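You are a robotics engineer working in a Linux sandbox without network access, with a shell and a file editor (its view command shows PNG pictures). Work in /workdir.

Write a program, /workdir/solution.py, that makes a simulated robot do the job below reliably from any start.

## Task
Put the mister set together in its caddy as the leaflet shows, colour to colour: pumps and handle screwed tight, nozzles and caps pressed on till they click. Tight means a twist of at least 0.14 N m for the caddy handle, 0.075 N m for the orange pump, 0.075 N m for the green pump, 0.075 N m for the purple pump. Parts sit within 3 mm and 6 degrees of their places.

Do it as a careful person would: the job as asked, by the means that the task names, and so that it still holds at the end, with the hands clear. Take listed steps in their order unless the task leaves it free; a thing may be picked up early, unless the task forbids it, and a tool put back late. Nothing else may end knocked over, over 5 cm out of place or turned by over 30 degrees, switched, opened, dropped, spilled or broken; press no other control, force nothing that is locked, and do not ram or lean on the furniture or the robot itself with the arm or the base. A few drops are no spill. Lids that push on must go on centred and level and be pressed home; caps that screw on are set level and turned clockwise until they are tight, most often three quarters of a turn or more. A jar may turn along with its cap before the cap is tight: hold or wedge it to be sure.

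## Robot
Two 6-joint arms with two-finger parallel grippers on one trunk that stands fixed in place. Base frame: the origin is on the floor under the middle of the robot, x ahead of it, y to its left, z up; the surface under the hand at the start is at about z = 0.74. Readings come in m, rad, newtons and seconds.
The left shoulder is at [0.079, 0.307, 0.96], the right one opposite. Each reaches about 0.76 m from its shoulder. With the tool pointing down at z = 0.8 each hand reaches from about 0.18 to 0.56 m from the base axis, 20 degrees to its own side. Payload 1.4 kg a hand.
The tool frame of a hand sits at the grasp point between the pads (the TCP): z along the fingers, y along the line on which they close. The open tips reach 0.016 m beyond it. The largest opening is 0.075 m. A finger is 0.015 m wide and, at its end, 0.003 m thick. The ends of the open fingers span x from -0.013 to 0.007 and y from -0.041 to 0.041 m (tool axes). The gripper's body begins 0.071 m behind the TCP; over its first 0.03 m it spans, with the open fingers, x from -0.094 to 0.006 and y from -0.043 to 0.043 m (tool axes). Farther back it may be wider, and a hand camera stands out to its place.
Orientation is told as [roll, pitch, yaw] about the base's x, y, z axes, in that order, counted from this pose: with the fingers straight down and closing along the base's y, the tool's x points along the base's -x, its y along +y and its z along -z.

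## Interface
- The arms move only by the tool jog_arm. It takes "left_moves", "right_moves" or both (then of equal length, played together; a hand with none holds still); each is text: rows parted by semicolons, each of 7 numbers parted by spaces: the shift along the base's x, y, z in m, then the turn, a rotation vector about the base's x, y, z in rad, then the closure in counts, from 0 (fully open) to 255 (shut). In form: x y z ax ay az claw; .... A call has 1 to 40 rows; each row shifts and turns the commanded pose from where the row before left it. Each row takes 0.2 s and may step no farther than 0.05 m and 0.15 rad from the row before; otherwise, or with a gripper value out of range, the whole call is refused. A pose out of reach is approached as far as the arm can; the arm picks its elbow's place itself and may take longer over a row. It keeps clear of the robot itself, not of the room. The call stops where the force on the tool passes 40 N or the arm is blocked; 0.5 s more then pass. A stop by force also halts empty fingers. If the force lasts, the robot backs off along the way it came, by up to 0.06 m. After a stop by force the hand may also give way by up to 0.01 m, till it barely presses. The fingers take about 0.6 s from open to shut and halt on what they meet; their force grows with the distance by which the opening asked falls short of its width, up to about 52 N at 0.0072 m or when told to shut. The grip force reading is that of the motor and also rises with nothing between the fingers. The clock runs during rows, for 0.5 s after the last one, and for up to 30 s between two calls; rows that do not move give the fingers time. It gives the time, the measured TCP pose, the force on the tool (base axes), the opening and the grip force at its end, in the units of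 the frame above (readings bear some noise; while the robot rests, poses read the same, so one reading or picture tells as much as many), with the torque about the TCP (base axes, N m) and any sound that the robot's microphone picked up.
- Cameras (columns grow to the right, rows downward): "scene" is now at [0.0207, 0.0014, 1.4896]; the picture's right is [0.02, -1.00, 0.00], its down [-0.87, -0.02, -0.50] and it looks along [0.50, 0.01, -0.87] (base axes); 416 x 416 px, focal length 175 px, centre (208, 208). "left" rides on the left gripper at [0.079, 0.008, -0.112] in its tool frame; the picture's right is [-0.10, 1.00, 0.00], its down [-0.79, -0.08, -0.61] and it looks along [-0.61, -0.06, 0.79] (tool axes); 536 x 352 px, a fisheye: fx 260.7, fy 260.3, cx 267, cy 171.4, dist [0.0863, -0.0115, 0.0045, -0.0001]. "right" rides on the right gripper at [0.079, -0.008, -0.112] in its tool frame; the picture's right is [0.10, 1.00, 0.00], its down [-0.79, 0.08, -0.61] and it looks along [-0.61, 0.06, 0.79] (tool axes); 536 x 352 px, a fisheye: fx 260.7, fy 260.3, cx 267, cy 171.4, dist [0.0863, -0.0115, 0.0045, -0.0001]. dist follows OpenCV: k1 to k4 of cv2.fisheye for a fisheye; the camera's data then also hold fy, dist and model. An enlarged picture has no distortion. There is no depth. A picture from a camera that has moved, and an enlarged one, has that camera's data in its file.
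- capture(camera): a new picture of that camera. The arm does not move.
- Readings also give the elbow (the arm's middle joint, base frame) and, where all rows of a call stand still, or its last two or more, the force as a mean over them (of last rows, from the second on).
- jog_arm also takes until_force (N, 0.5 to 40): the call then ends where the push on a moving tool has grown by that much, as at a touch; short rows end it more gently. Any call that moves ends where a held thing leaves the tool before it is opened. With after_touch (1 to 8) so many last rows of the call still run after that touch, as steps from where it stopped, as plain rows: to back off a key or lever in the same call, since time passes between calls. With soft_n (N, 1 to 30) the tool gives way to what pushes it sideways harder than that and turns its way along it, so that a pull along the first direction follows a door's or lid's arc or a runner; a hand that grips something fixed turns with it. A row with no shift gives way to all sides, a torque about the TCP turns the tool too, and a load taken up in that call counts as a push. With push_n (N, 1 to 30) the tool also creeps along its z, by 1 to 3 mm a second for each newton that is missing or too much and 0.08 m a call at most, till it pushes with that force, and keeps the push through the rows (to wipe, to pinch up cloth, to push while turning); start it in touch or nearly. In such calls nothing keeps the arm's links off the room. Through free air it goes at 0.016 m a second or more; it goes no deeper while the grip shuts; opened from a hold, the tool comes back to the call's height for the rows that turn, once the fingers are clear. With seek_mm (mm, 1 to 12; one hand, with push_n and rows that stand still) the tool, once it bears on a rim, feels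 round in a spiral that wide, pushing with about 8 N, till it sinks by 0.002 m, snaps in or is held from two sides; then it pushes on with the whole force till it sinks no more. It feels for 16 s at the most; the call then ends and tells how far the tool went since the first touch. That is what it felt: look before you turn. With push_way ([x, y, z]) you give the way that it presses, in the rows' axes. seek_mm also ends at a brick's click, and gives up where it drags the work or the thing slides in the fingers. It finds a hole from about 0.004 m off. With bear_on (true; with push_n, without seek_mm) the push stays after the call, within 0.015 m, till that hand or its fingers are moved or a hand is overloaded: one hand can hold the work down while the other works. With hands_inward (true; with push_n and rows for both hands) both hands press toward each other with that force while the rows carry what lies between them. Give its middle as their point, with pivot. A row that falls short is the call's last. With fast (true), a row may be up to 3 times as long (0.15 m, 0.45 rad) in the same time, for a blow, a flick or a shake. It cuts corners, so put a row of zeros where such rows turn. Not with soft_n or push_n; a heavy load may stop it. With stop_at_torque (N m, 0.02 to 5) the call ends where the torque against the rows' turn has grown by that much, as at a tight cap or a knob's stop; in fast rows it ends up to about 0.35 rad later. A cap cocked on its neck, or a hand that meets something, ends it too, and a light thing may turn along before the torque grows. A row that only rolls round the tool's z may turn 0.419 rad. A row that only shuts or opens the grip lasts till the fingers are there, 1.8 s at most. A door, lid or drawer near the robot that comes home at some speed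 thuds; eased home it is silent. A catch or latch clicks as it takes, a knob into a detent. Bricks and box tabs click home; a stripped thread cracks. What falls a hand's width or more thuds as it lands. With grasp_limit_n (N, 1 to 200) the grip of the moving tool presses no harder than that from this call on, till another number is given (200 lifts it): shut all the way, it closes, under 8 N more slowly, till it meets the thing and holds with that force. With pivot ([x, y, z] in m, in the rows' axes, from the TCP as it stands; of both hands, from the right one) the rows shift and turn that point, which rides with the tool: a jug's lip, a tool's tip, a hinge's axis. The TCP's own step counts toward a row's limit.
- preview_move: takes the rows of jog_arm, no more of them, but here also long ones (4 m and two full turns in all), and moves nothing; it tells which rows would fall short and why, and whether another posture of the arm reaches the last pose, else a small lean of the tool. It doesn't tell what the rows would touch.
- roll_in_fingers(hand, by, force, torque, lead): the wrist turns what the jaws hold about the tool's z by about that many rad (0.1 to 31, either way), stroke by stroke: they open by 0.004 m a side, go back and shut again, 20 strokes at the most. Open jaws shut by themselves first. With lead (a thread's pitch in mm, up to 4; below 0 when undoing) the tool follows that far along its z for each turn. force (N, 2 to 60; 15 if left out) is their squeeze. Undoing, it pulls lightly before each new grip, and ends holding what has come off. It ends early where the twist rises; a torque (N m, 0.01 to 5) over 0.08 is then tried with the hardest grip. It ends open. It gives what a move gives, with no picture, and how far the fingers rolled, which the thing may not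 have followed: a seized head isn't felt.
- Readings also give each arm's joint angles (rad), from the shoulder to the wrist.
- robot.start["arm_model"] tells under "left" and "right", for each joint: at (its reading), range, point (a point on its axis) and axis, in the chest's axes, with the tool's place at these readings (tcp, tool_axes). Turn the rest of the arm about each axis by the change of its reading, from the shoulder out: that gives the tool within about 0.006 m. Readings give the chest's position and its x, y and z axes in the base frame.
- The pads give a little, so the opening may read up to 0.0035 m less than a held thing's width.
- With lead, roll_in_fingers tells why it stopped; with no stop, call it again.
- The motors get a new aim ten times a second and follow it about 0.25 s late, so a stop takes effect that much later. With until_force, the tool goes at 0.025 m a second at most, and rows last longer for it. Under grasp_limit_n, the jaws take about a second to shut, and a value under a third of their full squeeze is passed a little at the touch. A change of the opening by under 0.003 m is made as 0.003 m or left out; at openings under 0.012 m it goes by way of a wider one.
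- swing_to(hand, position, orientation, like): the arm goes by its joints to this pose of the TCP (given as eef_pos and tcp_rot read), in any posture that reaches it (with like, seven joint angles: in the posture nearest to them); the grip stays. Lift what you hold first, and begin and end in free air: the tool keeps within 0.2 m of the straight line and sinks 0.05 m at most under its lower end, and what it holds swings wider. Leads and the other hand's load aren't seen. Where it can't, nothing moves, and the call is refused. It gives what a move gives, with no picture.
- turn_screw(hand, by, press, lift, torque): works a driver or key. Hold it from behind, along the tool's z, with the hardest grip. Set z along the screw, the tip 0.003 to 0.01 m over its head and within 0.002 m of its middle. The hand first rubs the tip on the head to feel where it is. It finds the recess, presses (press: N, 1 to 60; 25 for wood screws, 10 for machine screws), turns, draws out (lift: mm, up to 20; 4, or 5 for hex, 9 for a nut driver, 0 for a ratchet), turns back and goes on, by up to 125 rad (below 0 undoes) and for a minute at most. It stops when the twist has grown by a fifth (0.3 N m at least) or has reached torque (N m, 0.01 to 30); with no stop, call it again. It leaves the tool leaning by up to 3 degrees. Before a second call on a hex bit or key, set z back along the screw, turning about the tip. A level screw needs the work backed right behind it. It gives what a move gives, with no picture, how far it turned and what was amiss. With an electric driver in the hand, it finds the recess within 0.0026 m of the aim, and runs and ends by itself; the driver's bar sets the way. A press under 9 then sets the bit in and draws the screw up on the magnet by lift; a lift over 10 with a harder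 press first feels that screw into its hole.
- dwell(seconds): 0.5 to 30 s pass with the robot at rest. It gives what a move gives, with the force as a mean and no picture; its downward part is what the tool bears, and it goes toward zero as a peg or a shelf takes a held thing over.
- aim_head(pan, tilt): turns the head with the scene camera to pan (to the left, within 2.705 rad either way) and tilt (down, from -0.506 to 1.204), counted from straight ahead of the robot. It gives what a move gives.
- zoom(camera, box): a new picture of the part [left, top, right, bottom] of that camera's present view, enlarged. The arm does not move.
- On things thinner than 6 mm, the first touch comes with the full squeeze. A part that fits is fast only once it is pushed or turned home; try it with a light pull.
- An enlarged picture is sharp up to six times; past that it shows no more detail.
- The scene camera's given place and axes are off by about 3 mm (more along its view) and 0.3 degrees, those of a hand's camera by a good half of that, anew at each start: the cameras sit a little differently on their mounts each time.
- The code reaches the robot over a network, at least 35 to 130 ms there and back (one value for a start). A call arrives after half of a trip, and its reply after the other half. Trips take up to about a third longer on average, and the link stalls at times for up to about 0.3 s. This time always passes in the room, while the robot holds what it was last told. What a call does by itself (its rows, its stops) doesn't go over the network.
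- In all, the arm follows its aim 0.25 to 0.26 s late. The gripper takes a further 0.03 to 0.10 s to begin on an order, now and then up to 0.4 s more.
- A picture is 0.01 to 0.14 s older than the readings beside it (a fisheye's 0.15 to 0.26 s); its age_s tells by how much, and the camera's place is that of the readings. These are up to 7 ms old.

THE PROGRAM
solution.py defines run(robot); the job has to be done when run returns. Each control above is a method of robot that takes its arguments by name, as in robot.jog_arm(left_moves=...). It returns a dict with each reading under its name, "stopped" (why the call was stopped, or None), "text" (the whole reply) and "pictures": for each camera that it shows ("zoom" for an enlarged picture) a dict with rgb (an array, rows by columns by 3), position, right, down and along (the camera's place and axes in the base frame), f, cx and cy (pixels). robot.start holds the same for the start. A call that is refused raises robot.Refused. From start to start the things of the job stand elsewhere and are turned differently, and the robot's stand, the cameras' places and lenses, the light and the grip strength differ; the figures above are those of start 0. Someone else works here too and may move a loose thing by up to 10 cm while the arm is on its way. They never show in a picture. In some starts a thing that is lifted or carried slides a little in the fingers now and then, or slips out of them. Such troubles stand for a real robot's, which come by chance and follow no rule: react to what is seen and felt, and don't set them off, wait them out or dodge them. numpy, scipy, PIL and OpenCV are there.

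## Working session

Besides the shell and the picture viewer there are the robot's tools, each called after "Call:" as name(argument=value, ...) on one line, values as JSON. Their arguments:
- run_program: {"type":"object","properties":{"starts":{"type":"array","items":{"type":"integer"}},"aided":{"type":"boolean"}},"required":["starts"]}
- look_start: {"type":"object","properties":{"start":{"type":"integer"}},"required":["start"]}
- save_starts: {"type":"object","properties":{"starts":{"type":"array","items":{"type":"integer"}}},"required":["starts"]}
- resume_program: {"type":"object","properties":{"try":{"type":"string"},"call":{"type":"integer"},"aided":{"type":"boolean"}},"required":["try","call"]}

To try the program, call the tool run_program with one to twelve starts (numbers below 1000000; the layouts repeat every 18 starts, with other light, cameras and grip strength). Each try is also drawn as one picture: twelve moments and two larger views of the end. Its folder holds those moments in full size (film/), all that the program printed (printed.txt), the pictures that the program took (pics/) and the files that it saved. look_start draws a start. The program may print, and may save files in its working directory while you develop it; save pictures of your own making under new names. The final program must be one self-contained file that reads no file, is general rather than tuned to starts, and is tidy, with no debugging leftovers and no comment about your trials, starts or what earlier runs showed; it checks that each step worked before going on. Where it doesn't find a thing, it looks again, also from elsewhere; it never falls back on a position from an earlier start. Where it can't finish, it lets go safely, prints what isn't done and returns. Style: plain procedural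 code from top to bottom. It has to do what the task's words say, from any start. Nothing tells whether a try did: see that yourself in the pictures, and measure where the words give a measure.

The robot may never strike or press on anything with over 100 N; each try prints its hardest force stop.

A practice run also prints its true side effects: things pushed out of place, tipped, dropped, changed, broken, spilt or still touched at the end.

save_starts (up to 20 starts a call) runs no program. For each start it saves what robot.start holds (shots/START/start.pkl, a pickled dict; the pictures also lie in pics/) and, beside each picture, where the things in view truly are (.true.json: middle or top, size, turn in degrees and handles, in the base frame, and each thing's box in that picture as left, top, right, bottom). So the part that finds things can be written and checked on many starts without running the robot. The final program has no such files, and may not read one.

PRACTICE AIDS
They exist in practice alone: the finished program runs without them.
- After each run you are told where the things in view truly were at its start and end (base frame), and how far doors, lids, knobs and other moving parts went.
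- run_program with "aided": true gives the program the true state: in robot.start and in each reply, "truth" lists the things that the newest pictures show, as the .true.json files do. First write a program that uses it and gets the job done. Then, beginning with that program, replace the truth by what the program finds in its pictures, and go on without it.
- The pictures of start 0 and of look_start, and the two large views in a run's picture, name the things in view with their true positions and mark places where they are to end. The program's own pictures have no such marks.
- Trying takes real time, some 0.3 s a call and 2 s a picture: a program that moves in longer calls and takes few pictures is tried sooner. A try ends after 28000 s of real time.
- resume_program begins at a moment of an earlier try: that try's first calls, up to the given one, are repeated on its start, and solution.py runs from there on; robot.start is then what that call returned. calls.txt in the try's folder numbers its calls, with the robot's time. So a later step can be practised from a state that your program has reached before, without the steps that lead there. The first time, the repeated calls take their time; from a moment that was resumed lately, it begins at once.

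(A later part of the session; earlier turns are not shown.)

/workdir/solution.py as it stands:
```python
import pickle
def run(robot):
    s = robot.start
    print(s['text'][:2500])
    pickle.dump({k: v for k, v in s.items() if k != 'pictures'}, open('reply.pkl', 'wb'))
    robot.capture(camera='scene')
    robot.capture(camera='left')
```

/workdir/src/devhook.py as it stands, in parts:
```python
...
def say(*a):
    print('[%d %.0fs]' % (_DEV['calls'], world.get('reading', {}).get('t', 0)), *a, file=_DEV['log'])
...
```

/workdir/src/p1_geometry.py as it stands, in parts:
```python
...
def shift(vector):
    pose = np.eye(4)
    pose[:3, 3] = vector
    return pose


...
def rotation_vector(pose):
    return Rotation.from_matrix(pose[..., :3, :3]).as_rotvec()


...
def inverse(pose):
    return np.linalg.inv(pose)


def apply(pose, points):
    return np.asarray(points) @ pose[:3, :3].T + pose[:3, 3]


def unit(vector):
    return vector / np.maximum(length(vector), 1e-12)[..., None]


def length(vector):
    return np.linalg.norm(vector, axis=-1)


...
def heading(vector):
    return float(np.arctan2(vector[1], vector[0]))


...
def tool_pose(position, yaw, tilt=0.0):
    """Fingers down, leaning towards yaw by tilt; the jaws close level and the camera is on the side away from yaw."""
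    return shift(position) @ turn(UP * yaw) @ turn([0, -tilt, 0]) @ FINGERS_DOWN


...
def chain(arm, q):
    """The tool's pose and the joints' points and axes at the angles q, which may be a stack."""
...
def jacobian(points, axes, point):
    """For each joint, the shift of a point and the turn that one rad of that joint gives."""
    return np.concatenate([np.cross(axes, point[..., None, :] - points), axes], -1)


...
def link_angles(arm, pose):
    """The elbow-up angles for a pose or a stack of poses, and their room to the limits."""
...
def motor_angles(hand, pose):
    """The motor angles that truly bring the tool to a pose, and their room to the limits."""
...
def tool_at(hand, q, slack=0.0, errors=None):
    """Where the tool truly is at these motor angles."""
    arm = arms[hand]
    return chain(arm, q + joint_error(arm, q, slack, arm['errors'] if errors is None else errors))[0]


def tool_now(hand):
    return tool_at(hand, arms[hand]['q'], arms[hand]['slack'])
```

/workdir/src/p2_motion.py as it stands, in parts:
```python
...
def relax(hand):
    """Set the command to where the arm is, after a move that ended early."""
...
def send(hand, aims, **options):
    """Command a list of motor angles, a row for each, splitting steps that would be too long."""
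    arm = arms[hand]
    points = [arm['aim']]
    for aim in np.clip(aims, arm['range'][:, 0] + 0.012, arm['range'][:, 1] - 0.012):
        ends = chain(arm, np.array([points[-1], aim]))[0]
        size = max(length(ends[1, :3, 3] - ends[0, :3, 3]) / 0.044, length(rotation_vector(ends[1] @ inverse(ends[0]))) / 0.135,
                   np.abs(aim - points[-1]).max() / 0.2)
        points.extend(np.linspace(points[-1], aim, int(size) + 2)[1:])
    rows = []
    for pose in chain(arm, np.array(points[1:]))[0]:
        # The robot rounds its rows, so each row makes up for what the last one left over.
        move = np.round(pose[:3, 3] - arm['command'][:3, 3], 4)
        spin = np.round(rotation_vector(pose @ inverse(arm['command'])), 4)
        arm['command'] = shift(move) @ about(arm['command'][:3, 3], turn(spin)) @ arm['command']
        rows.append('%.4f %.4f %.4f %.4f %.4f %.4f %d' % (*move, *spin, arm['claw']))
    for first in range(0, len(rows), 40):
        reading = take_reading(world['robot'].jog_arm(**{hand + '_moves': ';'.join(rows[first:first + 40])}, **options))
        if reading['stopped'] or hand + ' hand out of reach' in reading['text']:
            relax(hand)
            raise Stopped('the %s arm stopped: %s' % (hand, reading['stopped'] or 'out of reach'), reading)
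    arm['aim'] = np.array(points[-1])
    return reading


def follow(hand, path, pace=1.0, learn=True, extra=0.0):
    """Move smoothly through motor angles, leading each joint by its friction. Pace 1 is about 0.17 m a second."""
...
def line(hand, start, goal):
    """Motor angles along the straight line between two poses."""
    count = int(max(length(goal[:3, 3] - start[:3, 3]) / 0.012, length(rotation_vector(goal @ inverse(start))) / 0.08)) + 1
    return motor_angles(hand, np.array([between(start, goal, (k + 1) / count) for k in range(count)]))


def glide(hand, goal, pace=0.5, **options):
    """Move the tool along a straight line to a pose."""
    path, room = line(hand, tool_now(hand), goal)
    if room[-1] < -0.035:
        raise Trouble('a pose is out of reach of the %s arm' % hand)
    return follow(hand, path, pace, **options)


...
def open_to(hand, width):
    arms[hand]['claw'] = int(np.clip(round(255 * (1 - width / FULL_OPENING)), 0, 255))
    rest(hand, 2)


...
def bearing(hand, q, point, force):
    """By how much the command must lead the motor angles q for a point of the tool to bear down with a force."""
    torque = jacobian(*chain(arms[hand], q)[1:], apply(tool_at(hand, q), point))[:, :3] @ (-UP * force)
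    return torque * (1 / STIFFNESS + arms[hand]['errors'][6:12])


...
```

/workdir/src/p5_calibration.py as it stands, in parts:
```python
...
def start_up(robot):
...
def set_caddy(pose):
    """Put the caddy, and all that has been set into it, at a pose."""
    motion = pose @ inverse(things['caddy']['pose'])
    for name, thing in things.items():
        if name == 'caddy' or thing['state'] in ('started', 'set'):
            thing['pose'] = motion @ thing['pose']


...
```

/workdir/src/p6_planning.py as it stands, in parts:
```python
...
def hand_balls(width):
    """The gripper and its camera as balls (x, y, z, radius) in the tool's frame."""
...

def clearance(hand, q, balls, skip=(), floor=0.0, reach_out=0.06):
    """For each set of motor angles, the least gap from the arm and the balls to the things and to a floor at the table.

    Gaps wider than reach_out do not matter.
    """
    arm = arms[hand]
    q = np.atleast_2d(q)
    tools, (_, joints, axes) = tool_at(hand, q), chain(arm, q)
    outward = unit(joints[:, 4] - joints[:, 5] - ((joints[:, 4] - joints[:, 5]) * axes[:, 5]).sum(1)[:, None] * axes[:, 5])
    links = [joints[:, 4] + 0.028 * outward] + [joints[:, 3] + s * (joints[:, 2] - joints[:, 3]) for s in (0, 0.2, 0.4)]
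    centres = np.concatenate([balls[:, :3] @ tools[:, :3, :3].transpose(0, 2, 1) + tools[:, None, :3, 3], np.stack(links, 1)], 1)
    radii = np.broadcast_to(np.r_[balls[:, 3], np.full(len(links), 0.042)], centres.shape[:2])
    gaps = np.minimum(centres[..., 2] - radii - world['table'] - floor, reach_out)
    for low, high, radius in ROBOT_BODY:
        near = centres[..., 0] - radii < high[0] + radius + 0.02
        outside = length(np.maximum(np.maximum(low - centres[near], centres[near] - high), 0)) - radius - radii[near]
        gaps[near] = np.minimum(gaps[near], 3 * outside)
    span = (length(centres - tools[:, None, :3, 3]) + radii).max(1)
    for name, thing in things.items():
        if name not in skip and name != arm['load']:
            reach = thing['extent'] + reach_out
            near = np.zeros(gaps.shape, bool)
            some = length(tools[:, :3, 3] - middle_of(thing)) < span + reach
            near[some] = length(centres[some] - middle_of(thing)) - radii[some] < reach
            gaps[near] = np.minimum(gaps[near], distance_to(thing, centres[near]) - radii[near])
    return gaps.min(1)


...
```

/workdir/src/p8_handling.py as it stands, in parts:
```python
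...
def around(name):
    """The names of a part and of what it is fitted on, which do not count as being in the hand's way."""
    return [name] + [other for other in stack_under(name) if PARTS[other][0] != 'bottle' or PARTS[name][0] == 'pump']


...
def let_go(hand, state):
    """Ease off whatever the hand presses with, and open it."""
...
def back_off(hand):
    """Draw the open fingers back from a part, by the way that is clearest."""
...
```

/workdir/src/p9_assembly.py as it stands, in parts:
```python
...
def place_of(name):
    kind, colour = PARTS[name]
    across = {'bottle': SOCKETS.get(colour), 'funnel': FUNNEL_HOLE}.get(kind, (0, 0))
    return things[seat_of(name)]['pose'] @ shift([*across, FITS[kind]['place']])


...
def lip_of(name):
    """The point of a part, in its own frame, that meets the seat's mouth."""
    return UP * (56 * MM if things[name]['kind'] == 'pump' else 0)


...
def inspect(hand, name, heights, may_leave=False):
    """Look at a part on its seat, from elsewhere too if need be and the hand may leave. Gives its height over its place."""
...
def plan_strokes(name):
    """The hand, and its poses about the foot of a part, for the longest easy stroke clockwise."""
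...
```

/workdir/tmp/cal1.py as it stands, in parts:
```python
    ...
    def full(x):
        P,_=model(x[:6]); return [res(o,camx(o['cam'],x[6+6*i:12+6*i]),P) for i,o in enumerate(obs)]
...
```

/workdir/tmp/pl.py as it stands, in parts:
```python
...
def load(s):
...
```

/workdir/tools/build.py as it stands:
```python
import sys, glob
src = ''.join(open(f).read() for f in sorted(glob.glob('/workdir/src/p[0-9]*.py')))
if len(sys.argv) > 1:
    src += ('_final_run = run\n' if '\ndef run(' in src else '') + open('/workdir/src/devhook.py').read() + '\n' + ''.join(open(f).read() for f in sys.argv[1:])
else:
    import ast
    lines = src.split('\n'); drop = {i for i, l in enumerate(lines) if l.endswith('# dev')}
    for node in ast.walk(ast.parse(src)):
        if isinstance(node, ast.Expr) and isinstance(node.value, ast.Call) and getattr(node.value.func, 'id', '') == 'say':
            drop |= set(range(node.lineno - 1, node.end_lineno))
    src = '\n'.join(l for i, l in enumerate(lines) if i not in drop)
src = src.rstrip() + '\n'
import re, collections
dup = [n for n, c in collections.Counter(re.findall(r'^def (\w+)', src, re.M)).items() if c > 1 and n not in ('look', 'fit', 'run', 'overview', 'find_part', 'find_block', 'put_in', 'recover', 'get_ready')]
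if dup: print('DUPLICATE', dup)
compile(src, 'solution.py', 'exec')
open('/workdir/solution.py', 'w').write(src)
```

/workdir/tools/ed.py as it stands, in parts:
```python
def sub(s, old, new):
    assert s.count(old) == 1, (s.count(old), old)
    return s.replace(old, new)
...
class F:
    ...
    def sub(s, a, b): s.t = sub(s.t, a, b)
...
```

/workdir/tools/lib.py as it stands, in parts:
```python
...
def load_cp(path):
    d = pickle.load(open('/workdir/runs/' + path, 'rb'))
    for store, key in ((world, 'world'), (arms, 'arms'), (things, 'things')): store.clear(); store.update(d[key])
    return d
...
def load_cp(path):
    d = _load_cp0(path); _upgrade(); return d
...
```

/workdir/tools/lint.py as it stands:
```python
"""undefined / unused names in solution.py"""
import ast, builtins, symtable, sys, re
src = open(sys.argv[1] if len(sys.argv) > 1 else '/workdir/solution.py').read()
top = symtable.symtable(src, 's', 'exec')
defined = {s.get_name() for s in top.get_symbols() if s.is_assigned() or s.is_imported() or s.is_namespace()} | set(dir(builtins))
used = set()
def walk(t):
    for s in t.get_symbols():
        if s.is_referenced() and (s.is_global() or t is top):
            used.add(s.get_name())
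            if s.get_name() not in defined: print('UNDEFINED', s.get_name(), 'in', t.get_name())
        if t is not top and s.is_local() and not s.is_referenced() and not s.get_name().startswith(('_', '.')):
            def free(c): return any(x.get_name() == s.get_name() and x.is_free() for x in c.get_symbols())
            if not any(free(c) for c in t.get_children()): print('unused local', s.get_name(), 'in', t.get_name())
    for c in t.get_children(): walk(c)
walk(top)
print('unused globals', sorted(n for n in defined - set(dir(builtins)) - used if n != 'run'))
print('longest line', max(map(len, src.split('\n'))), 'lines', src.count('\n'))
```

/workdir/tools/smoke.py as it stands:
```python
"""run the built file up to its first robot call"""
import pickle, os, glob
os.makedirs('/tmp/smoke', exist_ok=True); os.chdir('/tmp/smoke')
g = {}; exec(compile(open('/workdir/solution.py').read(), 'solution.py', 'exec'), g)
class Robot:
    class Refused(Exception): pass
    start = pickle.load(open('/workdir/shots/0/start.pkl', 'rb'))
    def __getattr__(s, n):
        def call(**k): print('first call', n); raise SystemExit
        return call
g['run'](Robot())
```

```bash
cd /workdir && python3 tools/build.py && cat tools/lib.py | head -60; ls runs/060_start218; python3 - <<'EOF'
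import pickle
r=pickle.load(open('/workdir/runs/060_start218/reply.pkl','rb'))
print(list(r.keys()))
EOF
grep -l "out of reach" runs/0[3-5]*/dev.txt | head -20; grep -h "out of reach" runs/0[3-5]*/dev.txt | cut -c1-260 | head -20
```

```text
"""offline access to the program's functions:  from lib import *"""
import glob, pickle, sys, json
exec(compile(''.join(open(f).read() for f in sorted(glob.glob('/workdir/src/p[0-9]*.py'))), 'prog', 'exec'))
np.set_printoptions(linewidth=200, suppress=True, precision=2)
def load_view(path):
    d = pickle.load(open(path if path.startswith('/') else '/workdir/runs/' + path, 'rb'))
    arms.clear(); arms.update(d['arms']); things.clear(); things.update(d['things']); world['table'] = d['table']; world.update(d.get('world', {}))
    return with_shades(d['view'])
def say(*a): VERB and print(*a)
VERB=[]
def load_cp(path):
    d = pickle.load(open('/workdir/runs/' + path, 'rb'))
    for store, key in ((world, 'world'), (arms, 'arms'), (things, 'things')): store.clear(); store.update(d[key])
    return d
def top_view(title='', S=700, extra=()):
    im = np.full((int(.75*S), int(1.0*S), 3), 255, np.uint8)
    px = lambda p: np.c_[(.5 - p[:, 1]) * S, (.9 - p[:, 0]) * S].astype(np.int32)
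    col = dict(orange=(0,120,255), green=(0,160,0), purple=(160,0,140), steel=(120,120,120), brown=(20,50,90))
    for n, t in things.items():
        if t['boxes'] is not None:
            for m, h in t['boxes']: cv2.polylines(im, [cv2.convexHull(px(apply(t['pose'], m + CORNERS * h)))], True, (0, 0, 255) if 'clutter' in n else (60, 120, 160), 1)
        else:
            pr = SHAPES[t['kind']]['profile']
            for (z0, r0), (z1, r1) in zip(pr, pr[1:]):
                cv2.fillConvexPoly(im, cv2.convexHull(px(apply(t['pose'], np.vstack([ring(UP*z0, r0, 1)[0], ring(UP*z1, r1, 1)[0]])))), col[t['colour']])
    for h in HANDS:
        c = px(arms[h]['point'][:1])[0]
        for r in (.46, .6, .7): cv2.circle(im, tuple(int(v) for v in c), int(r * S), (200, 200, 200), 1)
    cv2.putText(im, title, (5, 18), 0, .6, (0, 0, 0), 1)
    return im
_load_cp0 = load_cp
def _upgrade():
    for arm in arms.values():
        upper, fore = np.diff(arm['square'][1][1:4], axis=0)
        arm['straight'] = SQUARE[2] - angle_between(upper * [1, 0, 1], fore * [1, 0, 1])
def load_cp(path):
    d = _load_cp0(path); _upgrade(); return d
_load_view0 = load_view
def load_view(path):
    v = _load_view0(path); _upgrade(); return v

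_with_shades0 = with_shades
def with_shades(view):
    world.setdefault('whites', {}); world.setdefault('fallen', set()); world.setdefault('top', np.float32([[.2,-.6],[.9,-.6],[.9,.7],[.2,.7]]))
    return _with_shades0(view)
_load_cp1 = load_cp
def load_cp(path):
    d = _load_cp1(path); world.setdefault('whites', {}); world.setdefault('fallen', set()); world.setdefault('top', np.float32([[.2,-.6],[.9,-.6],[.9,.7],[.2,.7]])); return d
_upgrade0 = _upgrade
def _upgrade():
    _upgrade0()
    for arm in arms.values(): arm.setdefault('barred', []); arm.setdefault('goal', np.eye(4))
_upgrade1 = _upgrade
def _upgrade():
    _upgrade1(); world.setdefault('searched', {n: [] for n in PARTS})
calls.txt
film
film.png
pics
printed.txt
reply.pkl
solution.py
['stopped', 'text', 't', 'left_eef_pos', 'left_tcp_rot', 'left_ft_force', 'left_moment', 'left_gripper_width', 'left_grip_force', 'left_joint angles', 'left_elbow', 'left hand out of reach, approached as far as the arm can', 'right_eef_pos', 'right_tcp_rot', 'right_ft_force', 'right_moment', 'right_gripper_width', 'right_grip_force', 'right_joint angles', 'right_elbow', "left joints allow a turn about the tool's z of", 'chest position', 'chest axes', 'head pan, tilt', 'arm_model']
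runs/039_start43/dev.txt
[263 486s]   ROBOT jog_arm ['left hand out of reach, approached as far as the arm can: row 1 (row 1: joint 4 at its end (1 is at the shoulder); short by 0.022 m and 0.052 rad)']
```

```bash
cd /workdir && cat > exp/e61.py <<'EOF'
def body_gap(hand, q):
    balls = hand_balls(0.027); tools = chain(arms[hand], np.atleast_2d(q))[0]
    centres = balls[:, :3] @ tools[:, :3, :3].transpose(0, 2, 1) + tools[:, None, :3, 3]
    out = np.array([length(np.maximum(np.maximum(low - centres, centres - high), 0)) - radius - balls[:, 3] for low, high, radius in ROBOT_BODY])
    return out.min((0, 2)), np.unravel_index(np.argmin(out[:, 0]), out[:, 0].shape)
def experiment(robot):
    s = dict(robot.start); s['pictures'] = {c: robot.capture(camera=c)['pictures'][c] for c in ('scene', 'left', 'right')}
    robot.start = s
    start_up(robot)
    hand = 'left'; arm = arms[hand]
    q = arm['q']; arm['claw'] = 255
    say('q', q, 'gap', body_gap(hand, q))
    for f in (10, 20, 24, 30): say('f', f, (q + bearing(hand, q, np.zeros(3), f)), body_gap(hand, q + bearing(hand, q, np.zeros(3), f)))
    relax(hand)
    open_to(hand, 0.045)
    follow(hand, line(hand, tool_now(hand), shift(UP * 0.08) @ tool_now(hand))[0], 0.4)
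    rng = np.random.default_rng(1)
    for k in range(30):
        yaw, lean, y, z = rng.uniform(-0.9, 0.9), rng.uniform(0.3, 1.1), rng.uniform(0.12, 0.5), rng.uniform(0.75, 0.86)
        xs = np.linspace(0.46, 0.2, 27)
        poses = np.array([tool_pose([x, y, z], yaw, lean) for x in xs])
        qs, room = link_angles(arm, poses)
        cur, rows = arm['command'], []
        for p in poses:
            rows.append('%.4f %.4f %.4f %.4f %.4f %.4f %d' % (*(p[:3, 3] - cur[:3, 3]), *rotation_vector(p @ inverse(cur)), 165)); cur = p
        r = robot.preview_move(left_moves=';'.join(rows))
        import re
        txt = r['text'].replace('\n', ' | ')
        say('yaw %.2f lean %.2f y %.2f z %.2f' % (yaw, lean, y, z), txt[:330])
        say('   gaps', (body_gap(hand, qs)[0] * 1000).round().astype(int).tolist(), 'room<0 from row', np.argmax(room < 0) + 1)
EOF
python3 tools/build.py exp/e61.py && tail -3 solution.py
```

```text
        txt = r['text'].replace('\n', ' | ')
        say('yaw %.2f lean %.2f y %.2f z %.2f' % (yaw, lean, y, z), txt[:330])
        say('   gaps', (body_gap(hand, qs)[0] * 1000).round().astype(int).tolist(), 'room<0 from row', np.argmax(room < 0) + 1)
```

Call:
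resume_program(try="059_start218", call=533)

```text
start 218: the program ran to its end; ended at 910 s after 36 calls; force stops 0; side effects: none; picture: runs/061_start218/film.png
truly, at the start (base frame, m): bamboo caddy middle [0.412, 0.24, 0.76], turned -41.0 degrees; orange bottle middle [0.327, 0.467, 0.782], turned -143.0 degrees; green bottle middle [0.332, 0.36, 0.782], turned 36.0 degrees; purple bottle middle [0.532, 0.301, 0.782], turned -102.0 degrees; refill funnel middle [0.691, 0.051, 0.813], turned -147.0 degrees; caddy handle middle [0.091, 0.492, 0.812], turned -148.0 degrees; orange pump middle [0.467, 0.093, 0.753], turned -159.0 degrees; orange nozzle middle [0.503, -0.054, 0.747], turned -170.0 degrees; orange cap middle [0.247, 0.357, 0.754], turned -112.0 degrees; green pump middle [0.433, 0.022, 0.753], turned -105.0 degrees; green nozzle middle [0.302, 0.299, 0.747], turned 65.0 degrees; green cap middle [0.377, 0.44, 0.754], turned -42.0 degrees; purple pump middle [0.627, -0.007, 0.753], turned 34.0 degrees; purple nozzle middle [0.662, 0.251, 0.747], turned -109.0 degrees; purple cap middle [0.43, 0.395, 0.754], turned 92.0 degrees; mister leaflet middle [0.552, 0.514, 0.873], turned -39.0 degrees
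truly, at the end (base frame, m): bamboo caddy middle [0.412, 0.24, 0.76], turned -41.0 degrees; orange bottle middle [0.356, 0.237, 0.791], turned 152.0 degrees; green bottle middle [0.409, 0.295, 0.791], turned -27.0 degrees; purple bottle middle [0.467, 0.243, 0.791], turned 164.0 degrees; refill funnel middle [0.415, 0.185, 0.77], turned -143.0 degrees; orange pump middle [0.467, 0.093, 0.753], turned -159.0 degrees; orange nozzle middle [0.503, -0.054, 0.747], turned -170.0 degrees; orange cap middle [0.247, 0.357, 0.754], turned -112.0 degrees; green pump middle [0.409, 0.295, 0.81], turned 119.0 degrees; green nozzle middle [0.302, 0.299, 0.747], turned 65.0 degrees; green cap middle [0.377, 0.44, 0.754], turned -42.0 degrees; purple pump middle [0.467, 0.243, 0.81], turned -177.0 degrees; purple cap middle [0.43, 0.395, 0.754], turned 92.0 degrees; mister leaflet middle [0.552, 0.514, 0.873], turned -39.0 degrees; pump holder middle [0.675, 0.074, 0.775], turned -57.0 degrees
```

```bash
cd /workdir && cut -c1-420 runs/061_start218/dev.txt | head -70
```

```text
[3 902s] q [-0.03  0.06  2.52 -0.1   1.5  -0.06] gap (array([0.06]), (np.int64(0), np.int64(168)))
[3 902s] f 10 [-0.03  0.1   2.56  0.01  1.51 -0.06] (array([0.02]), (np.int64(0), np.int64(168)))
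[3 902s] f 20 [-0.03  0.14  2.6   0.12  1.51 -0.06] (array([-0.01]), (np.int64(0), np.int64(168)))
[3 902s] f 24 [-0.03  0.15  2.61  0.17  1.52 -0.06] (array([-0.01]), (np.int64(0), np.int64(169)))
[3 902s] f 30 [-0.03  0.18  2.64  0.23  1.52 -0.06] (array([-0.01]), (np.int64(2), np.int64(168)))
[7 906s]   ROBOT preview_move ["left hand would fall short: row 15, 16, 17, 18, 19, 20, 21, 22, 23, 24, 25, 26, 27 (row 15: the arm would meet the robot's body; short by 0.005 m and 0.0 rad; no clear posture reaches the last pose from here; it does with the tool turned by [-0.017, 0.524, 0.0] rad about the base axes)"]
[7 906s] yaw 0.02 lean 1.06 y 0.17 z 0.85 left hand would fall short: row 15, 16, 17, 18, 19, 20, 21, 22, 23, 24, 25, 26, 27 (row 15: the arm would meet the robot's body; short by 0.005 m and 0.0 rad; no clear posture reaches the last pose from here; it does with the tool turned by [-0.017, 0.524, 0.0] rad about the base axes)
[7 906s]    gaps [121, 111, 101, 91, 81, 71, 61, 51, 41, 31, 21, 11, 1, -9, -19, -29, -31, -31, -31, -31, -31, -31, -31, -31, -31, -31, -31] room<0 from row 1
[8 906s]   ROBOT preview_move ["left hand would fall short: row 26, 27 (row 26: the arm would meet the robot's body; short by 0.011 m and 0.0 rad; no clear posture reaches the last pose from here; it does with the tool turned by [-0.157, 0.454, -0.227] rad about the base axes)"]
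[8 906s] yaw -0.34 lean 0.64 y 0.43 z 0.80 left hand would fall short: row 26, 27 (row 26: the arm would meet the robot's body; short by 0.011 m and 0.0 rad; no clear posture reaches the last pose from here; it does with the tool turned by [-0.157, 0.454, -0.227] rad about the base axes)
[8 906s]    gaps [139, 129, 120, 110, 101, 91, 82, 73, 64, 55, 47, 39, 31, 25, 19, 15, 13, 13, 13, 13, 13, 13, 4, -5, -13, -17, -20] room<0 from row 1
[9 906s]   ROBOT preview_move ['every row is in reach']
[9 906s] yaw 0.09 lean 0.32 y 0.41 z 0.81 every row is in reach
[9 906s]    gaps [155, 146, 136, 127, 117, 108, 98, 89, 80, 71, 62, 54, 46, 38, 31, 25, 20, 17, 16, 16, 16, 16, 16, 16, 15, 12, 5] room<0 from row 1
[10 906s]   ROBOT preview_move ['left hand would fall short: row 16, 17, 18, 19, 20, 21, 22, 23, 24, 25, 26, 27 (row 16: joint 3 at its end (1 is at the shoulder); short by 0.008 m and 0.0 rad; no clear posture reaches the last pose from here)']
[10 906s] yaw -0.31 lean 0.93 y 0.24 z 0.80 left hand would fall short: row 16, 17, 18, 19, 20, 21, 22, 23, 24, 25, 26, 27 (row 16: joint 3 at its end (1 is at the shoulder); short by 0.008 m and 0.0 rad; no clear posture reaches the last pose from here)
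[10 906s]    gaps [125, 115, 105, 95, 85, 75, 65, 55, 45, 35, 25, 15, 5, -5, -15, -25, -31, -31, -31, -31, -31, -38, -48, -56, -63, -65, -65] room<0 from row 15
[11 906s]   ROBOT preview_move ["left hand would fall short: row 19, 20, 21, 22, 23, 24, 25, 26, 27 (row 19: the arm would meet the robot's body; short by 0.006 m and 0.0 rad; no clear posture reaches the last pose from here)"]
[11 906s] yaw -0.66 lean 0.62 y 0.20 z 0.78 left hand would fall short: row 19, 20, 21, 22, 23, 24, 25, 26, 27 (row 19: the arm would meet the robot's body; short by 0.006 m and 0.0 rad; no clear posture reaches the last pose from here)
[11 906s]    gaps [153, 143, 133, 123, 113, 103, 93, 83, 73, 63, 53, 43, 33, 23, 13, 3, -7, -17, -27, -31, -31, -31, -31, -31, -39, -46, -54] room<0 from row 25
[12 906s]   ROBOT preview_move ["left hand would fall short: row 24, 25, 26, 27 (row 24: the arm would meet the robot's body; short by 0.01 m and 0.0 rad; no clear posture reaches the last pose from here; it does with the tool turned by [0.07, 0.244, 0.087] rad about the base axes)"]
[12 906s] yaw 0.45 lean 0.52 y 0.30 z 0.86 left hand would fall short: row 24, 25, 26, 27 (row 24: the arm would meet the robot's body; short by 0.01 m and 0.0 rad; no clear posture reaches the last pose from here; it does with the tool turned by [0.07, 0.244, 0.087] rad about the base axes)
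[12 906s]    gaps [158, 148, 139, 130, 121, 112, 104, 95, 87, 79, 72, 65, 58, 52, 47, 43, 35, 26, 17, 8, 0, -7, -14, -21, -25, -29, -30] room<0 from row 1
[13 906s]   ROBOT preview_move ["left hand would fall short: row 19, 20, 21, 22, 23, 24, 25, 26, 27 (row 19: the arm would meet the robot's body; short by 0.005 m and 0.0 rad; no clear posture reaches the last pose from here)"]
[13 906s] yaw 0.83 lean 0.88 y 0.33 z 0.78 left hand would fall short: row 19, 20, 21, 22, 23, 24, 25, 26, 27 (row 19: the arm would meet the robot's body; short by 0.005 m and 0.0 rad; no clear posture reaches the last pose from here)
[13 906s]    gaps [163, 153, 143, 133, 123, 113, 103, 93, 83, 73, 63, 53, 43, 33, 23, 13, 3, -7, -17, -27, -31, -31, -31, -31, -31, -31, -31] room<0 from row 23
[14 906s]   ROBOT preview_move ["left hand would fall short: row 19, 20, 21, 22, 23, 24, 25, 26, 27 (row 19: the arm would meet the robot's body; short by 0.004 m and 0.0 rad; no clear posture reaches the last pose from here)"]
[14 906s] yaw -0.61 lean 1.08 y 0.32 z 0.76 left hand would fall short: row 19, 20, 21, 22, 23, 24, 25, 26, 27 (row 19: the arm would meet the robot's body; short by 0.004 m and 0.0 rad; no clear posture reaches the last pose from here)
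[14 906s]    gaps [140, 130, 121, 111, 101, 92, 82, 73, 63, 54, 45, 36, 27, 19, 11, 4, -2, -6, -12, -17, -21, -28, -31, -37, -42, -42, -42] room<0 from row 21
[15 906s]   ROBOT preview_move ["left hand would fall short: row 15, 16, 17, 18, 19, 20, 21, 22, 23, 24, 25, 26, 27 (row 15: the arm would meet the robot's body; short by 0.004 m and 0.0 rad; no clear posture reaches the last pose from here)"]
[15 906s] yaw 0.22 lean 0.92 y 0.35 z 0.85 left hand would fall short: row 15, 16, 17, 18, 19, 20, 21, 22, 23, 24, 25, 26, 27 (row 15: the arm would meet the robot's body; short by 0.004 m and 0.0 rad; no clear posture reaches the last pose from here)
[15 906s]    gaps [122, 112, 102, 92, 82, 72, 62, 52, 42, 33, 23, 13, 3, -7, -16, -24, -25, -25, -25, -25, -32, -42, -51, -59, -64, -65, -64] room<0 from row 19
[16 906s]   ROBOT preview_move ["left hand would fall short: row 21, 22, 23, 24, 25, 26, 27 (row 21: the arm would meet the robot's body; short by 0.011 m and 0.0 rad; no clear posture reaches the last pose from here)"]
[16 906s] yaw -0.83 lean 0.72 y 0.29 z 0.76 left hand would fall short: row 21, 22, 23, 24, 25, 26, 27 (row 21: the arm would meet the robot's body; short by 0.011 m and 0.0 rad; no clear posture reaches the last pose from here)
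[16 906s]    gaps [165, 155, 145, 135, 125, 115, 105, 95, 85, 75, 65, 55, 45, 35, 25, 15, 5, -5, -15, -25, -31, -31, -31, -31, -31, -31, -31] room<0 from row 25
[17 906s]   ROBOT preview_move ['left hand would fall short: row 14, 15, 16, 17, 18, 19, 20, 21, 22, 23, 24, 25, 26, 27 (row 14: joint 3 at its end (1 is at the shoulder); short by 0.003 m and 0.0 rad; no clear posture reaches the last pose from here)']
[17 906s] yaw 0.25 lean 0.98 y 0.35 z 0.78 left hand would fall short: row 14, 15, 16, 17, 18, 19, 20, 21, 22, 23, 24, 25, 26, 27 (row 14: joint 3 at its end (1 is at the shoulder); short by 0.003 m and 0.0 rad; no clear posture reaches the last pose from here)
[17 906s]    gaps [124, 114, 104, 94, 84, 74, 64, 54, 44, 35, 25, 15, 6, -3, -11, -16, -18, -21, -21, -22, -31, -41, -51, -60, -69, -77, -81] room<0 from row 14
[18 906s]   ROBOT preview_move ["left hand would fall short: row 19, 20, 21, 22, 23, 24, 25, 26, 27 (row 19: the arm would meet the robot's body; short by 0.01 m and 0.0 rad; no clear posture reaches the last pose from here; it does with the tool turned by [0.017, 0.471, 0.244] rad about the base axes)"]
[18 906s] yaw 0.61 lean 0.71 y 0.31 z 0.83 left hand would fall short: row 19, 20, 21, 22, 23, 24, 25, 26, 27 (row 19: the arm would meet the robot's body; short by 0.01 m and 0.0 rad; no clear posture reaches the last pose from here; it does with the tool turned by [0.017, 0.471, 0.244] rad about the base axes)
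[18 906s]    gaps [148, 138, 128, 118, 108, 98, 88, 78, 68, 59, 49, 39, 30, 20, 11, 3, -5, -10, -12, -12, -12, -12, -12, -12, -12, -14, -16] room<0 from row 1
[19 906s]   ROBOT preview_move ["left hand would fall short: row 26, 27 (row 26: the arm would meet the robot's body; short by 0.013 m and 0.0 rad; no clear posture reaches the last pose from here; it does with the tool turned by [0.052, 0.419, -0.297] rad about the base axes)"]
[19 906s] yaw -0.63 lean 0.96 y 0.38 z 0.84 left hand would fall short: row 26, 27 (row 26: the arm would meet the robot's body; short by 0.013 m and 0.0 rad; no clear posture reaches the last pose from here; it does with the tool turned by [0.052, 0.419, -0.297] rad about the base axes)
[19 906s]    gaps [147, 137, 127, 118, 108, 98, 89, 79, 69, 60, 51, 41, 33, 24, 16, 9, 4, 1, 0, 0, 0, 0, 0, 0, 0, -4, -10] room<0 from row 1
[20 906s]   ROBOT preview_move ['left hand would fall short: row 17, 18, 19, 20, 21, 22, 23, 24, 25, 26, 27 (row 17: joint 3 at its end (1 is at the shoulder); short by 0.004 m and 0.0 rad; no clear posture reaches the last pose from here)']
[20 906s] yaw -0.56 lean 0.94 y 0.19 z 0.76 left hand would fall short: row 17, 18, 19, 20, 21, 22, 23, 24, 25, 26, 27 (row 17: joint 3 at its end (1 is at the shoulder); short by 0.004 m and 0.0 rad; no clear posture reaches the last pose from here)
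[20 906s]    gaps [141, 131, 121, 111, 101, 92, 82, 72, 63, 53, 44, 35, 26, 17, 10, 3, -2, -7, -15, -21, -21, -21, -21, -27, -35, -41, -47] room<0 from row 17
[21 906s]   ROBOT preview_move ["left hand would fall short: row 17, 18, 19, 20, 21, 22, 23, 24, 25, 26, 27 (row 17: the arm would meet the robot's body; short by 0.004 m and 0.0 rad; no clear posture reaches the last pose from here)"]
[21 906s] yaw 0.64 lean 0.99 y 0.45 z 0.80 left hand would fall short: row 17, 18, 19, 20, 21, 22, 23, 24, 25, 26, 27 (row 17: the arm would meet the robot's body; short by 0.004 m and 0.0 rad; no clear posture reaches the last pose from here)
[21 906s]    gaps [145, 135, 125, 115, 105, 95, 85, 75, 65, 55, 45, 35, 25, 15, 5, -5, -15, -25, -31, -31, -31, -31, -31, -31, -31, -31, -31] room<0 from row 18
[22 906s]   ROBOT preview_move ['every row is in reach']
[22 906s] yaw -0.41 lean 0.31 y 0.37 z 0.83 every row is in reach
[22 906s]    gaps [170, 160, 151, 142, 133, 124, 115, 106, 98, 89, 81, 74, 66, 59, 53, 48, 44, 40, 38, 38, 38, 38, 38, 35, 26, 17, 8] room<0 from row 1
[23 906s]   ROBOT preview_move ["left hand would fall short: row 27 (row 27: the arm would meet the robot's body; short by 0.012 m and 0.0 rad; no clear posture reaches the last pose from here; it does with the tool turned by [0.035, 0.244, 0.087] rad about the base axes)"]
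[23 906s] yaw 0.60 lean 0.53 y 0.20 z 0.82 left hand would fall short: row 27 (row 27: the arm would meet the robot's body; short by 0.012 m and 0.0 rad; no clear posture reaches the last pose from here; it does with the tool turned by [0.035, 0.244, 0.087] rad about the base axes)
[23 906s]    gaps [156, 146, 137, 127, 117, 107, 98, 88, 78, 69, 59, 50, 41, 32, 24, 16, 9, 4, 1, 1, 1, 1, 1, 1, 1, 1, -6] room<0 from row 1
[24 906s]   ROBOT preview_move ["left hand would fall short: row 17, 18, 19, 20, 21, 22, 23, 24, 25, 26, 27 (row 17: the arm would meet the robot's body; short by 0.01 m and 0.0 rad; no clear posture reaches the last pose from here)"]
[24 906s] yaw 0.55 lean 1.07 y 0.18 z 0.80 left hand would fall short: row 17, 18, 19, 20, 21, 22, 23, 24, 25, 26, 27 (row 17: the arm would meet the robot's body; short by 0.01 m and 0.0 rad; no clear posture reaches the last pose from here)
[24 906s]    gaps [139, 129, 119, 109, 99, 89, 79, 69, 59, 49, 39, 29, 19, 9, -1, -11, -21, -28, -28, -28, -28, -28, -28, -28, -28, -28, -28] room<0 from row 25
[25 906s]   ROBOT preview_move ["left hand would fall short: row 18, 19, 20, 21, 22, 23, 24, 25, 26, 27 (row 18: the arm would meet the robot's body; short by 0.004 m and 0.0 rad; no clear posture reaches the last pose from here)"]
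[25 906s] yaw 0.71 lean 0.64 y 0.34 z 0.75 left hand would fall short: row 18, 19, 20, 21, 22, 23, 24, 25, 26, 27 (row 18: the arm would meet the robot's body; short by 0.004 m and 0.0 rad; no clear posture reaches the last pose from here)
[25 906s]    gaps [157, 147, 137, 127, 117, 107, 97, 87, 77, 67, 57, 47, 37, 27, 17, 7, -3, -13, -23, -31, -31, -31, -31, -31, -31, -31, -33] room<0 from row 23
[26 906s]   ROBOT preview_move ["left hand would fall short: row 16, 17, 18, 19, 20, 21, 22, 23, 24, 25, 26, 27 (row 16: the arm would meet the robot's body; short by 0.011 m and 0.0 rad; no clear posture reaches the last pose from here; it does with the tool turned by [-0.262, -0.087, -0.454] rad about the base axes)"]
[26 906s] yaw 0.31 lean 1.04 y 0.43 z 0.85 left hand would fall short: row 16, 17, 18, 19, 20, 21, 22, 23, 24, 25, 26, 27 (row 16: the arm would meet the robot's body; short by 0.011 m and 0.0 rad; no clear posture reaches the last pose from here; it does with the tool turned by [-0.262, -0.087, -0.454] rad about the base axes)
[26 906s]    gaps [125, 115, 105, 95, 85, 75, 65, 55, 45, 35, 25, 15, 5, -5, -15, -25, -31, -31, -31, -31, -31, -31, -31, -31, -31, -31, -31] room<0 from row 18
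[27 906s]   ROBOT preview_move ["left hand would fall short: row 17, 18, 19, 20, 21, 22, 23, 24, 25, 26, 27 (row 17: the arm would meet the robot's body; short by 0.01 m and 0.0 rad; no clear posture reaches the last pose from here; it does with the tool turned by [-0.157, 0.506, 0.0] rad about the base axes)"]
[27 906s] yaw 0.29 lean 0.50 y 0.41 z 0.77 left hand would fall short: row 17, 18, 19, 20, 21, 22, 23, 24, 25, 26, 27 (row 17: the arm would meet the robot's body; short by 0.01 m and 0.0 rad; no clear posture reaches the last pose from here; it does with the tool turned by [-0.157, 0.506, 0.0] rad about the base axes)
[27 906s]    gaps [139, 129, 119, 109, 99, 89, 79, 69, 59, 49, 39, 29, 19, 9, -1, -11, -21, -31, -31, -31, -31, -31, -31, -31, -31, -31, -31] room<0 from row 1
[28 906s]   ROBOT preview_move ["left hand would fall short: row 19, 20, 21, 22, 23, 24, 25, 26, 27 (row 19: the arm would meet the robot's body; short by 0.008 m and 0.0 rad; no clear posture reaches the last pose from here; it does with the tool turned by [-0.14, 0.209, 0.0] rad about the base axes)"]
[28 906s] yaw 0.60 lean 0.35 y 0.43 z 0.77 left hand would fall short: row 19, 20, 21, 22, 23, 24, 25, 26, 27 (row 19: the arm would meet the robot's body; short by 0.008 m and 0.0 rad; no clear posture reaches the last pose from here; it does with the tool turned by [-0.14, 0.209, 0.0] rad about the base axes)
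```

```bash
cd /workdir && cat tools/ed.py && python3 - <<'EOF'
import sys; sys.path.insert(0, 'tools')
from ed import F
with F('p2') as f:
    f.sub('''    torque = jacobian(*chain(arms[hand], q)[1:], apply(tool_at(hand, q), point))[:, :3] @ (-UP * force)
''', '''    tool = tool_at(hand, q)
    torque = jacobian(*chain(arms[hand], q)[1:], tool[..., :3, :3] @ point + tool[..., :3, 3])[..., :3] @ (-UP * force)
''')
with F('p6') as f:
    f.sub('''def clearance(hand, q, balls, skip=(), floor=0.0, reach_out=0.06):''', '''def placed(tools, points):
    """Points in the tool's frame, at each of a stack of tool poses."""
    return points @ tools[:, :3, :3].transpose(0, 2, 1) + tools[:, None, :3, 3]


def gaps_to_robot(centres, radii):
    """The gaps from balls to the robot's own body, where they are narrow."""
    gaps, radii = np.full(centres.shape[:-1], np.inf), np.broadcast_to(radii, centres.shape[:-1])
    for low, high, radius in ROBOT_BODY:
        near = centres[..., 0] - radii < high[0] + radius + 0.02
        beyond = np.maximum(np.maximum(low - centres[near], centres[near] - high), 0)
        gaps[near] = np.minimum(gaps[near], length(beyond) - radius - radii[near])
    return gaps


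def can_bear_down(hand, q, balls, force):
    """For each set of motor angles, whether the robot will take the command that presses with a force.

    That command lies well beyond the tool, and the robot keeps it, too, clear of its own body.
    """
    commands = chain(arms[hand], q + bearing(hand, q, np.zeros(3), force))[0]
    return gaps_to_robot(placed(commands, balls[:, :3]), balls[:, 3]).min(1) > 0


def clearance(hand, q, balls, skip=(), floor=0.0, reach_out=0.06):''')
    f.sub('''np.concatenate([balls[:, :3] @ tools[:, :3, :3].transpose(0, 2, 1) + tools[:, None, :3, 3], np.stack(links, 1)], 1)''',
          '''np.concatenate([placed(tools, balls[:, :3]), np.stack(links, 1)], 1)''')
    f.sub('''    for low, high, radius in ROBOT_BODY:
        near = centres[..., 0] - radii < high[0] + radius + 0.02
        outside = length(np.maximum(np.maximum(low - centres[near], centres[near] - high), 0)) - radius - radii[near]
        gaps[near] = np.minimum(gaps[near], 3 * outside)
''', '''    gaps = np.minimum(gaps, 3 * gaps_to_robot(centres, radii))
''')
EOF
grep -n "placed" src/p*.py | head -20
```

```text
def sub(s, old, new):
    assert s.count(old) == 1, (s.count(old), old)
    return s.replace(old, new)
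def cut(s, a, b, new):
    i = s.index(a); j = s.index(b, i + 1) if b else len(s)
    return s[:i] + new + s[j:]
import glob
class F:
    def __init__(s, n): s.p = glob.glob('/workdir/src/%s*.py' % n)[0]
    def __enter__(s): s.t = open(s.p).read(); return s
    def sub(s, a, b): s.t = sub(s.t, a, b)
    def cut(s, a, b, n): s.t = cut(s.t, a, b, n)
    def __exit__(s, e, *a):
        if e is None: open(s.p, 'w').write(s.t)
src/p4_vision.py:98:    placed = apply(pose, points)
src/p4_vision.py:99:    keep = in_picture(view, project(view, placed))
src/p4_vision.py:100:    keep[keep] = ~hidden(view, placed[keep], own, -0.15 * MM)
src/p4_vision.py:101:    keep[keep] = ~hidden(view, placed[keep], others, max(1.0 * MM, spacing / 3))
src/p6_planning.py:32:def placed(tools, points):
src/p6_planning.py:53:    return gaps_to_robot(placed(commands, balls[:, :3]), balls[:, 3]).min(1) > 0
src/p6_planning.py:66:    centres = np.concatenate([placed(tools, balls[:, :3]), np.stack(links, 1)], 1)
```

```bash
cd /workdir && sed -i 's/def placed(tools/def at_tools(tools/; s/(placed(commands/(at_tools(commands/; s/\[placed(tools/[at_tools(tools/' src/p6_planning.py && python3 - <<'EOF'
import sys; sys.path.insert(0, 'tools')
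from ed import F
with F('p8') as f:
    f.sub('''PADS = np.array([-4, 0, 10]) * MM
''', '''# The most force (N) with which the hand bears down on a part on its seat.
PUSHES = {'pump': 24, 'nozzle': 27, 'cap': 27, 'handle': 8}
PADS = np.array([-4, 0, 10]) * MM
''')
    f.sub('''def strain_of(hand, tools, width, skip, rise=None, watched=(0, 0, 30 * MM)):''',
          '''def strain_of(hand, tools, width, skip, rise=None, watched=(0, 0, 30 * MM), push=0):''')
    f.sub('''    The tool comes along its fingers, or straight down from a rise. On the way its camera should see the watched point.
''', '''    The tool comes along its fingers, or straight down from a rise. On the way its camera should see the watched point,
    and at the end it should be able to bear down with a push.
''')
    f.sub('''        sight = np.linspace(watched, arms[hand]['mount'][:3, 3], 16)[1:]
        sight = sight @ near[:, :3, :3].transpose(0, 2, 1) + near[:, None, :3, 3]
''', '''        sight = at_tools(near, np.linspace(watched, arms[hand]['mount'][:3, 3], 16)[1:])
''')
    f.sub('''                               + (1 + tools[index, 2, 2]) / 0.17 + 8 * np.abs(tools[index, 2, 1]) + 0.3 * q[0, :, 5] ** 2, np.inf)
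''', '''                               + (1 + tools[index, 2, 2]) / 0.17 + 8 * np.abs(tools[index, 2, 1]) + 0.3 * q[0, :, 5] ** 2, np.inf)
        if push:
            cost[index] += AWKWARD * ~can_bear_down(hand, q[0], balls, push)
''')
    f.sub('''    kind, pinch = thing['kind'], np.zeros(3) if thing['state'] == 'loose' else thing['pinch']
''', '''    kind, loose = thing['kind'], thing['state'] == 'loose'
    pinch, push = (np.zeros(3), 0) if loose else (thing['pinch'], PUSHES[kind])
''')
    f.sub('''SPARE_GRIPS.get(kind, []) * (thorough and thing['state'] == 'loose')''', '''SPARE_GRIPS.get(kind, []) * (thorough and loose)''')
    f.sub('''strain_of(hand, tools.reshape(-1, 4, 4), span + extra, around(name)).reshape(len(holds), -1)''',
          '''strain_of(hand, tools.reshape(-1, 4, 4), span + extra, around(name), push=push).reshape(len(holds), -1)''')
    f.sub('''                           apply(hold, lip_of(name)))
''', '''                           apply(hold, lip_of(name)), PUSHES[kind] if kind in PUSH_GRIPS else 0)
''')
with F('p9') as f:
    f.sub('''    for force in range(3, 28, 3):''', '''    for force in range(3, PUSHES[things[name]['kind']] + 1, 3):''')
    f.sub('''GRIPS[kind][1] + 12 * MM, around(name), 12 * MM)
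''', '''GRIPS[kind][1] + 12 * MM, around(name), 12 * MM, push=PUSHES[kind])
''')
    f.sub('''    pressed = np.array([q + bearing(hand, q, point, push) for q in path])
''', '''    pressed = path + bearing(hand, path, point, push)
''')
    f.sub('''        push = 24 if down else min(6 + 6 * int(turned / np.radians(400)), 24)
''', '''        push = PUSHES['pump'] if down else min(6 + 6 * int(turned / np.radians(400)), PUSHES['pump'])
''')
    f.sub('''26 if turned < np.radians(1900) else 40, 8,
''', '''26 if turned < np.radians(1900) else 40, PUSHES['handle'],
''')
    f.sub('''    glide(hand, shift(things[name]['pose'][:3, 3]) @ tools[0], 0.3)
''', '''    arms[hand]['goal'] = shift(things[name]['pose'][:3, 3]) @ tools[0]
    glide(hand, arms[hand]['goal'], 0.3)
''')
EOF
python3 tools/build.py && python3 tools/lint.py | grep -v "unused local"; OMP_NUM_THREADS=1 python3 tools/smoke.py | tail -3
ls runs/05[0278]_start*/cp_green_pump*.pkl | wc -l; grep -n "cost_of_taking\|grasps_of(" src/p*.py
```

```text
unused globals []
longest line 140 lines 2530
first call jog_arm
50
src/p8_handling.py:102:def grasps_of(name, thorough):
src/p8_handling.py:261:        grasps = grasps_of(name, thorough) if least > AWKWARD else []
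src/p9_assembly.py:439:def cost_of_taking(name):
src/p9_assembly.py:440:    return min([option['cost'] for option in grasps_of(name, False) or grasps_of(name, True)], default=HOPELESS)
src/p9_assembly.py:445:    now, cost = dict(things), cost_of_taking(name)
src/p9_assembly.py:449:    later = cost_of_taking(name)
```

```bash
cd /workdir && python3 - <<'EOF'
import sys; sys.path.insert(0, 'tools')
from ed import F
with F('p9') as f:
    f.sub('''    let_go(hand, 'started')
    back_off(hand)
    height = inspect(hand, name, [heights['rest'] * (kind in THREADS), heights['mouth']], may_leave=True)
    thing.update({'out of sight': True, 'seen closely': True})
''', '''    thing.update({'out of sight': True, 'seen closely': True})
    let_go(hand, 'started' if kind in PUSHES else 'loose')
    back_off(hand)
    height = inspect(hand, name, [heights['rest'] * (kind in THREADS), heights['mouth']], may_leave=True)
''')
EOF
cat > tmp/strokes.py <<'EOF'
import sys; sys.path.insert(0, '/workdir/tools')
from lib import *
import glob
real = can_bear_down
def both(name):
    global can_bear_down
    out = []
    for f in (lambda hand, q, balls, force: np.ones(len(q), bool), real):
        can_bear_down = f
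        try:
            hand, tools = plan_strokes(name)
            foot = shift(place_of(name)[:3, 3])
            q = motor_angles(hand, foot @ tools)[0]
            ok = real(hand, q, hand_balls(0.027), PUSHES[things[name]['kind']])
            out.append((hand[0], len(tools), int(round(np.degrees(np.arccos(-tools[0][2, 2])))), int(np.degrees(heading(-tools[0][:, 0]))), int((~ok).sum())))
        except Cramped: out.append(None)
    return out
rng = np.random.default_rng(0)
for path in sorted(glob.glob('/workdir/runs/058_start*/cp_end.pkl') + glob.glob('/workdir/runs/057_start*/cp_end.pkl'))[int(sys.argv[1])::2]:
    load_cp(path[len('/workdir/runs/'):])
    for n in list(things):
        if n in PARTS and PARTS[n][0] in ('nozzle', 'cap', 'handle'): del things[n]
    c0 = things['caddy']['pose'].copy()
    for k in range(3):
        move = np.zeros(3) if k == 0 else 0.1 * unit(np.array([-1, rng.uniform(-1, 1), 0]))
        set_caddy(shift(move) @ c0)
        for col in COLOURS:
            a, b = both(col + ' pump')
            if a != b or a is None: print(path[-18:-11], (c0[:2, 3] + move[:2]).round(2), col, a, '->', b, flush=True)
EOF
(OMP_NUM_THREADS=1 timeout 500 python3 tmp/strokes.py 0 > tmp/s0.txt 2>&1 & OMP_NUM_THREADS=1 timeout 500 python3 tmp/strokes.py 1 > tmp/s1.txt 2>&1; wait); cat tmp/s0.txt tmp/s1.txt | tail -60
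```

```text
(no output)
```

```bash
cd /workdir && ls runs/058_start*/cp_end.pkl | wc -l; sed -i 's/^real = can_bear_down/import lib\nreal = lib.can_bear_down/; s/^    global can_bear_down$//; s/        can_bear_down = f$/        lib.can_bear_down = f/' tmp/strokes.py && (OMP_NUM_THREADS=1 timeout 500 python3 tmp/strokes.py 0 > tmp/s0.txt 2>&1 & OMP_NUM_THREADS=1 timeout 500 python3 tmp/strokes.py 1 > tmp/s1.txt 2>&1; wait); cat tmp/s0.txt tmp/s1.txt | tail -60
```

```text
12
tart190 [0.27 0.11] orange ('l', 19, 0, 0, 3) -> ('l', 19, 0, 24, 0)
tart190 [0.27 0.05] orange ('r', 19, 0, 115, 3) -> ('r', 19, 0, 97, 0)
tart208 [0.27 0.05] orange ('r', 19, 0, 116, 3) -> ('l', 19, 0, 18, 0)
tart208 [0.27 0.07] orange ('l', 19, 0, -4, 4) -> ('r', 19, 0, 88, 0)
tart208 [0.27 0.07] green ('l', 19, 0, 7, 0) -> ('l', 19, 0, 13, 0)
tart197 [0.24 0.13] purple ('l', 19, 0, 5, 3) -> ('l', 19, 0, 41, 0)
tart197 [0.25 0.16] purple ('l', 19, 0, 9, 2) -> ('l', 19, 0, 21, 0)
```

```bash
cd /workdir && python3 tools/build.py && python3 tools/lint.py | grep -v "unused local"; OMP_NUM_THREADS=1 python3 tools/smoke.py | tail -3; cp -r src src_bak_062
grep -c "say(" solution.py; tail -5 solution.py
```

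```text
unused globals []
longest line 140 lines 2530
first call jog_arm
0
        if arms[hand]['load']:
            attempt(let_go, hand, 'loose')
        attempt(park, hand)
    undone = [name for name in PARTS if not is_set(name)]
    print('Not done: ' + ', '.join(undone) if undone else 'The mister set is together.')
```

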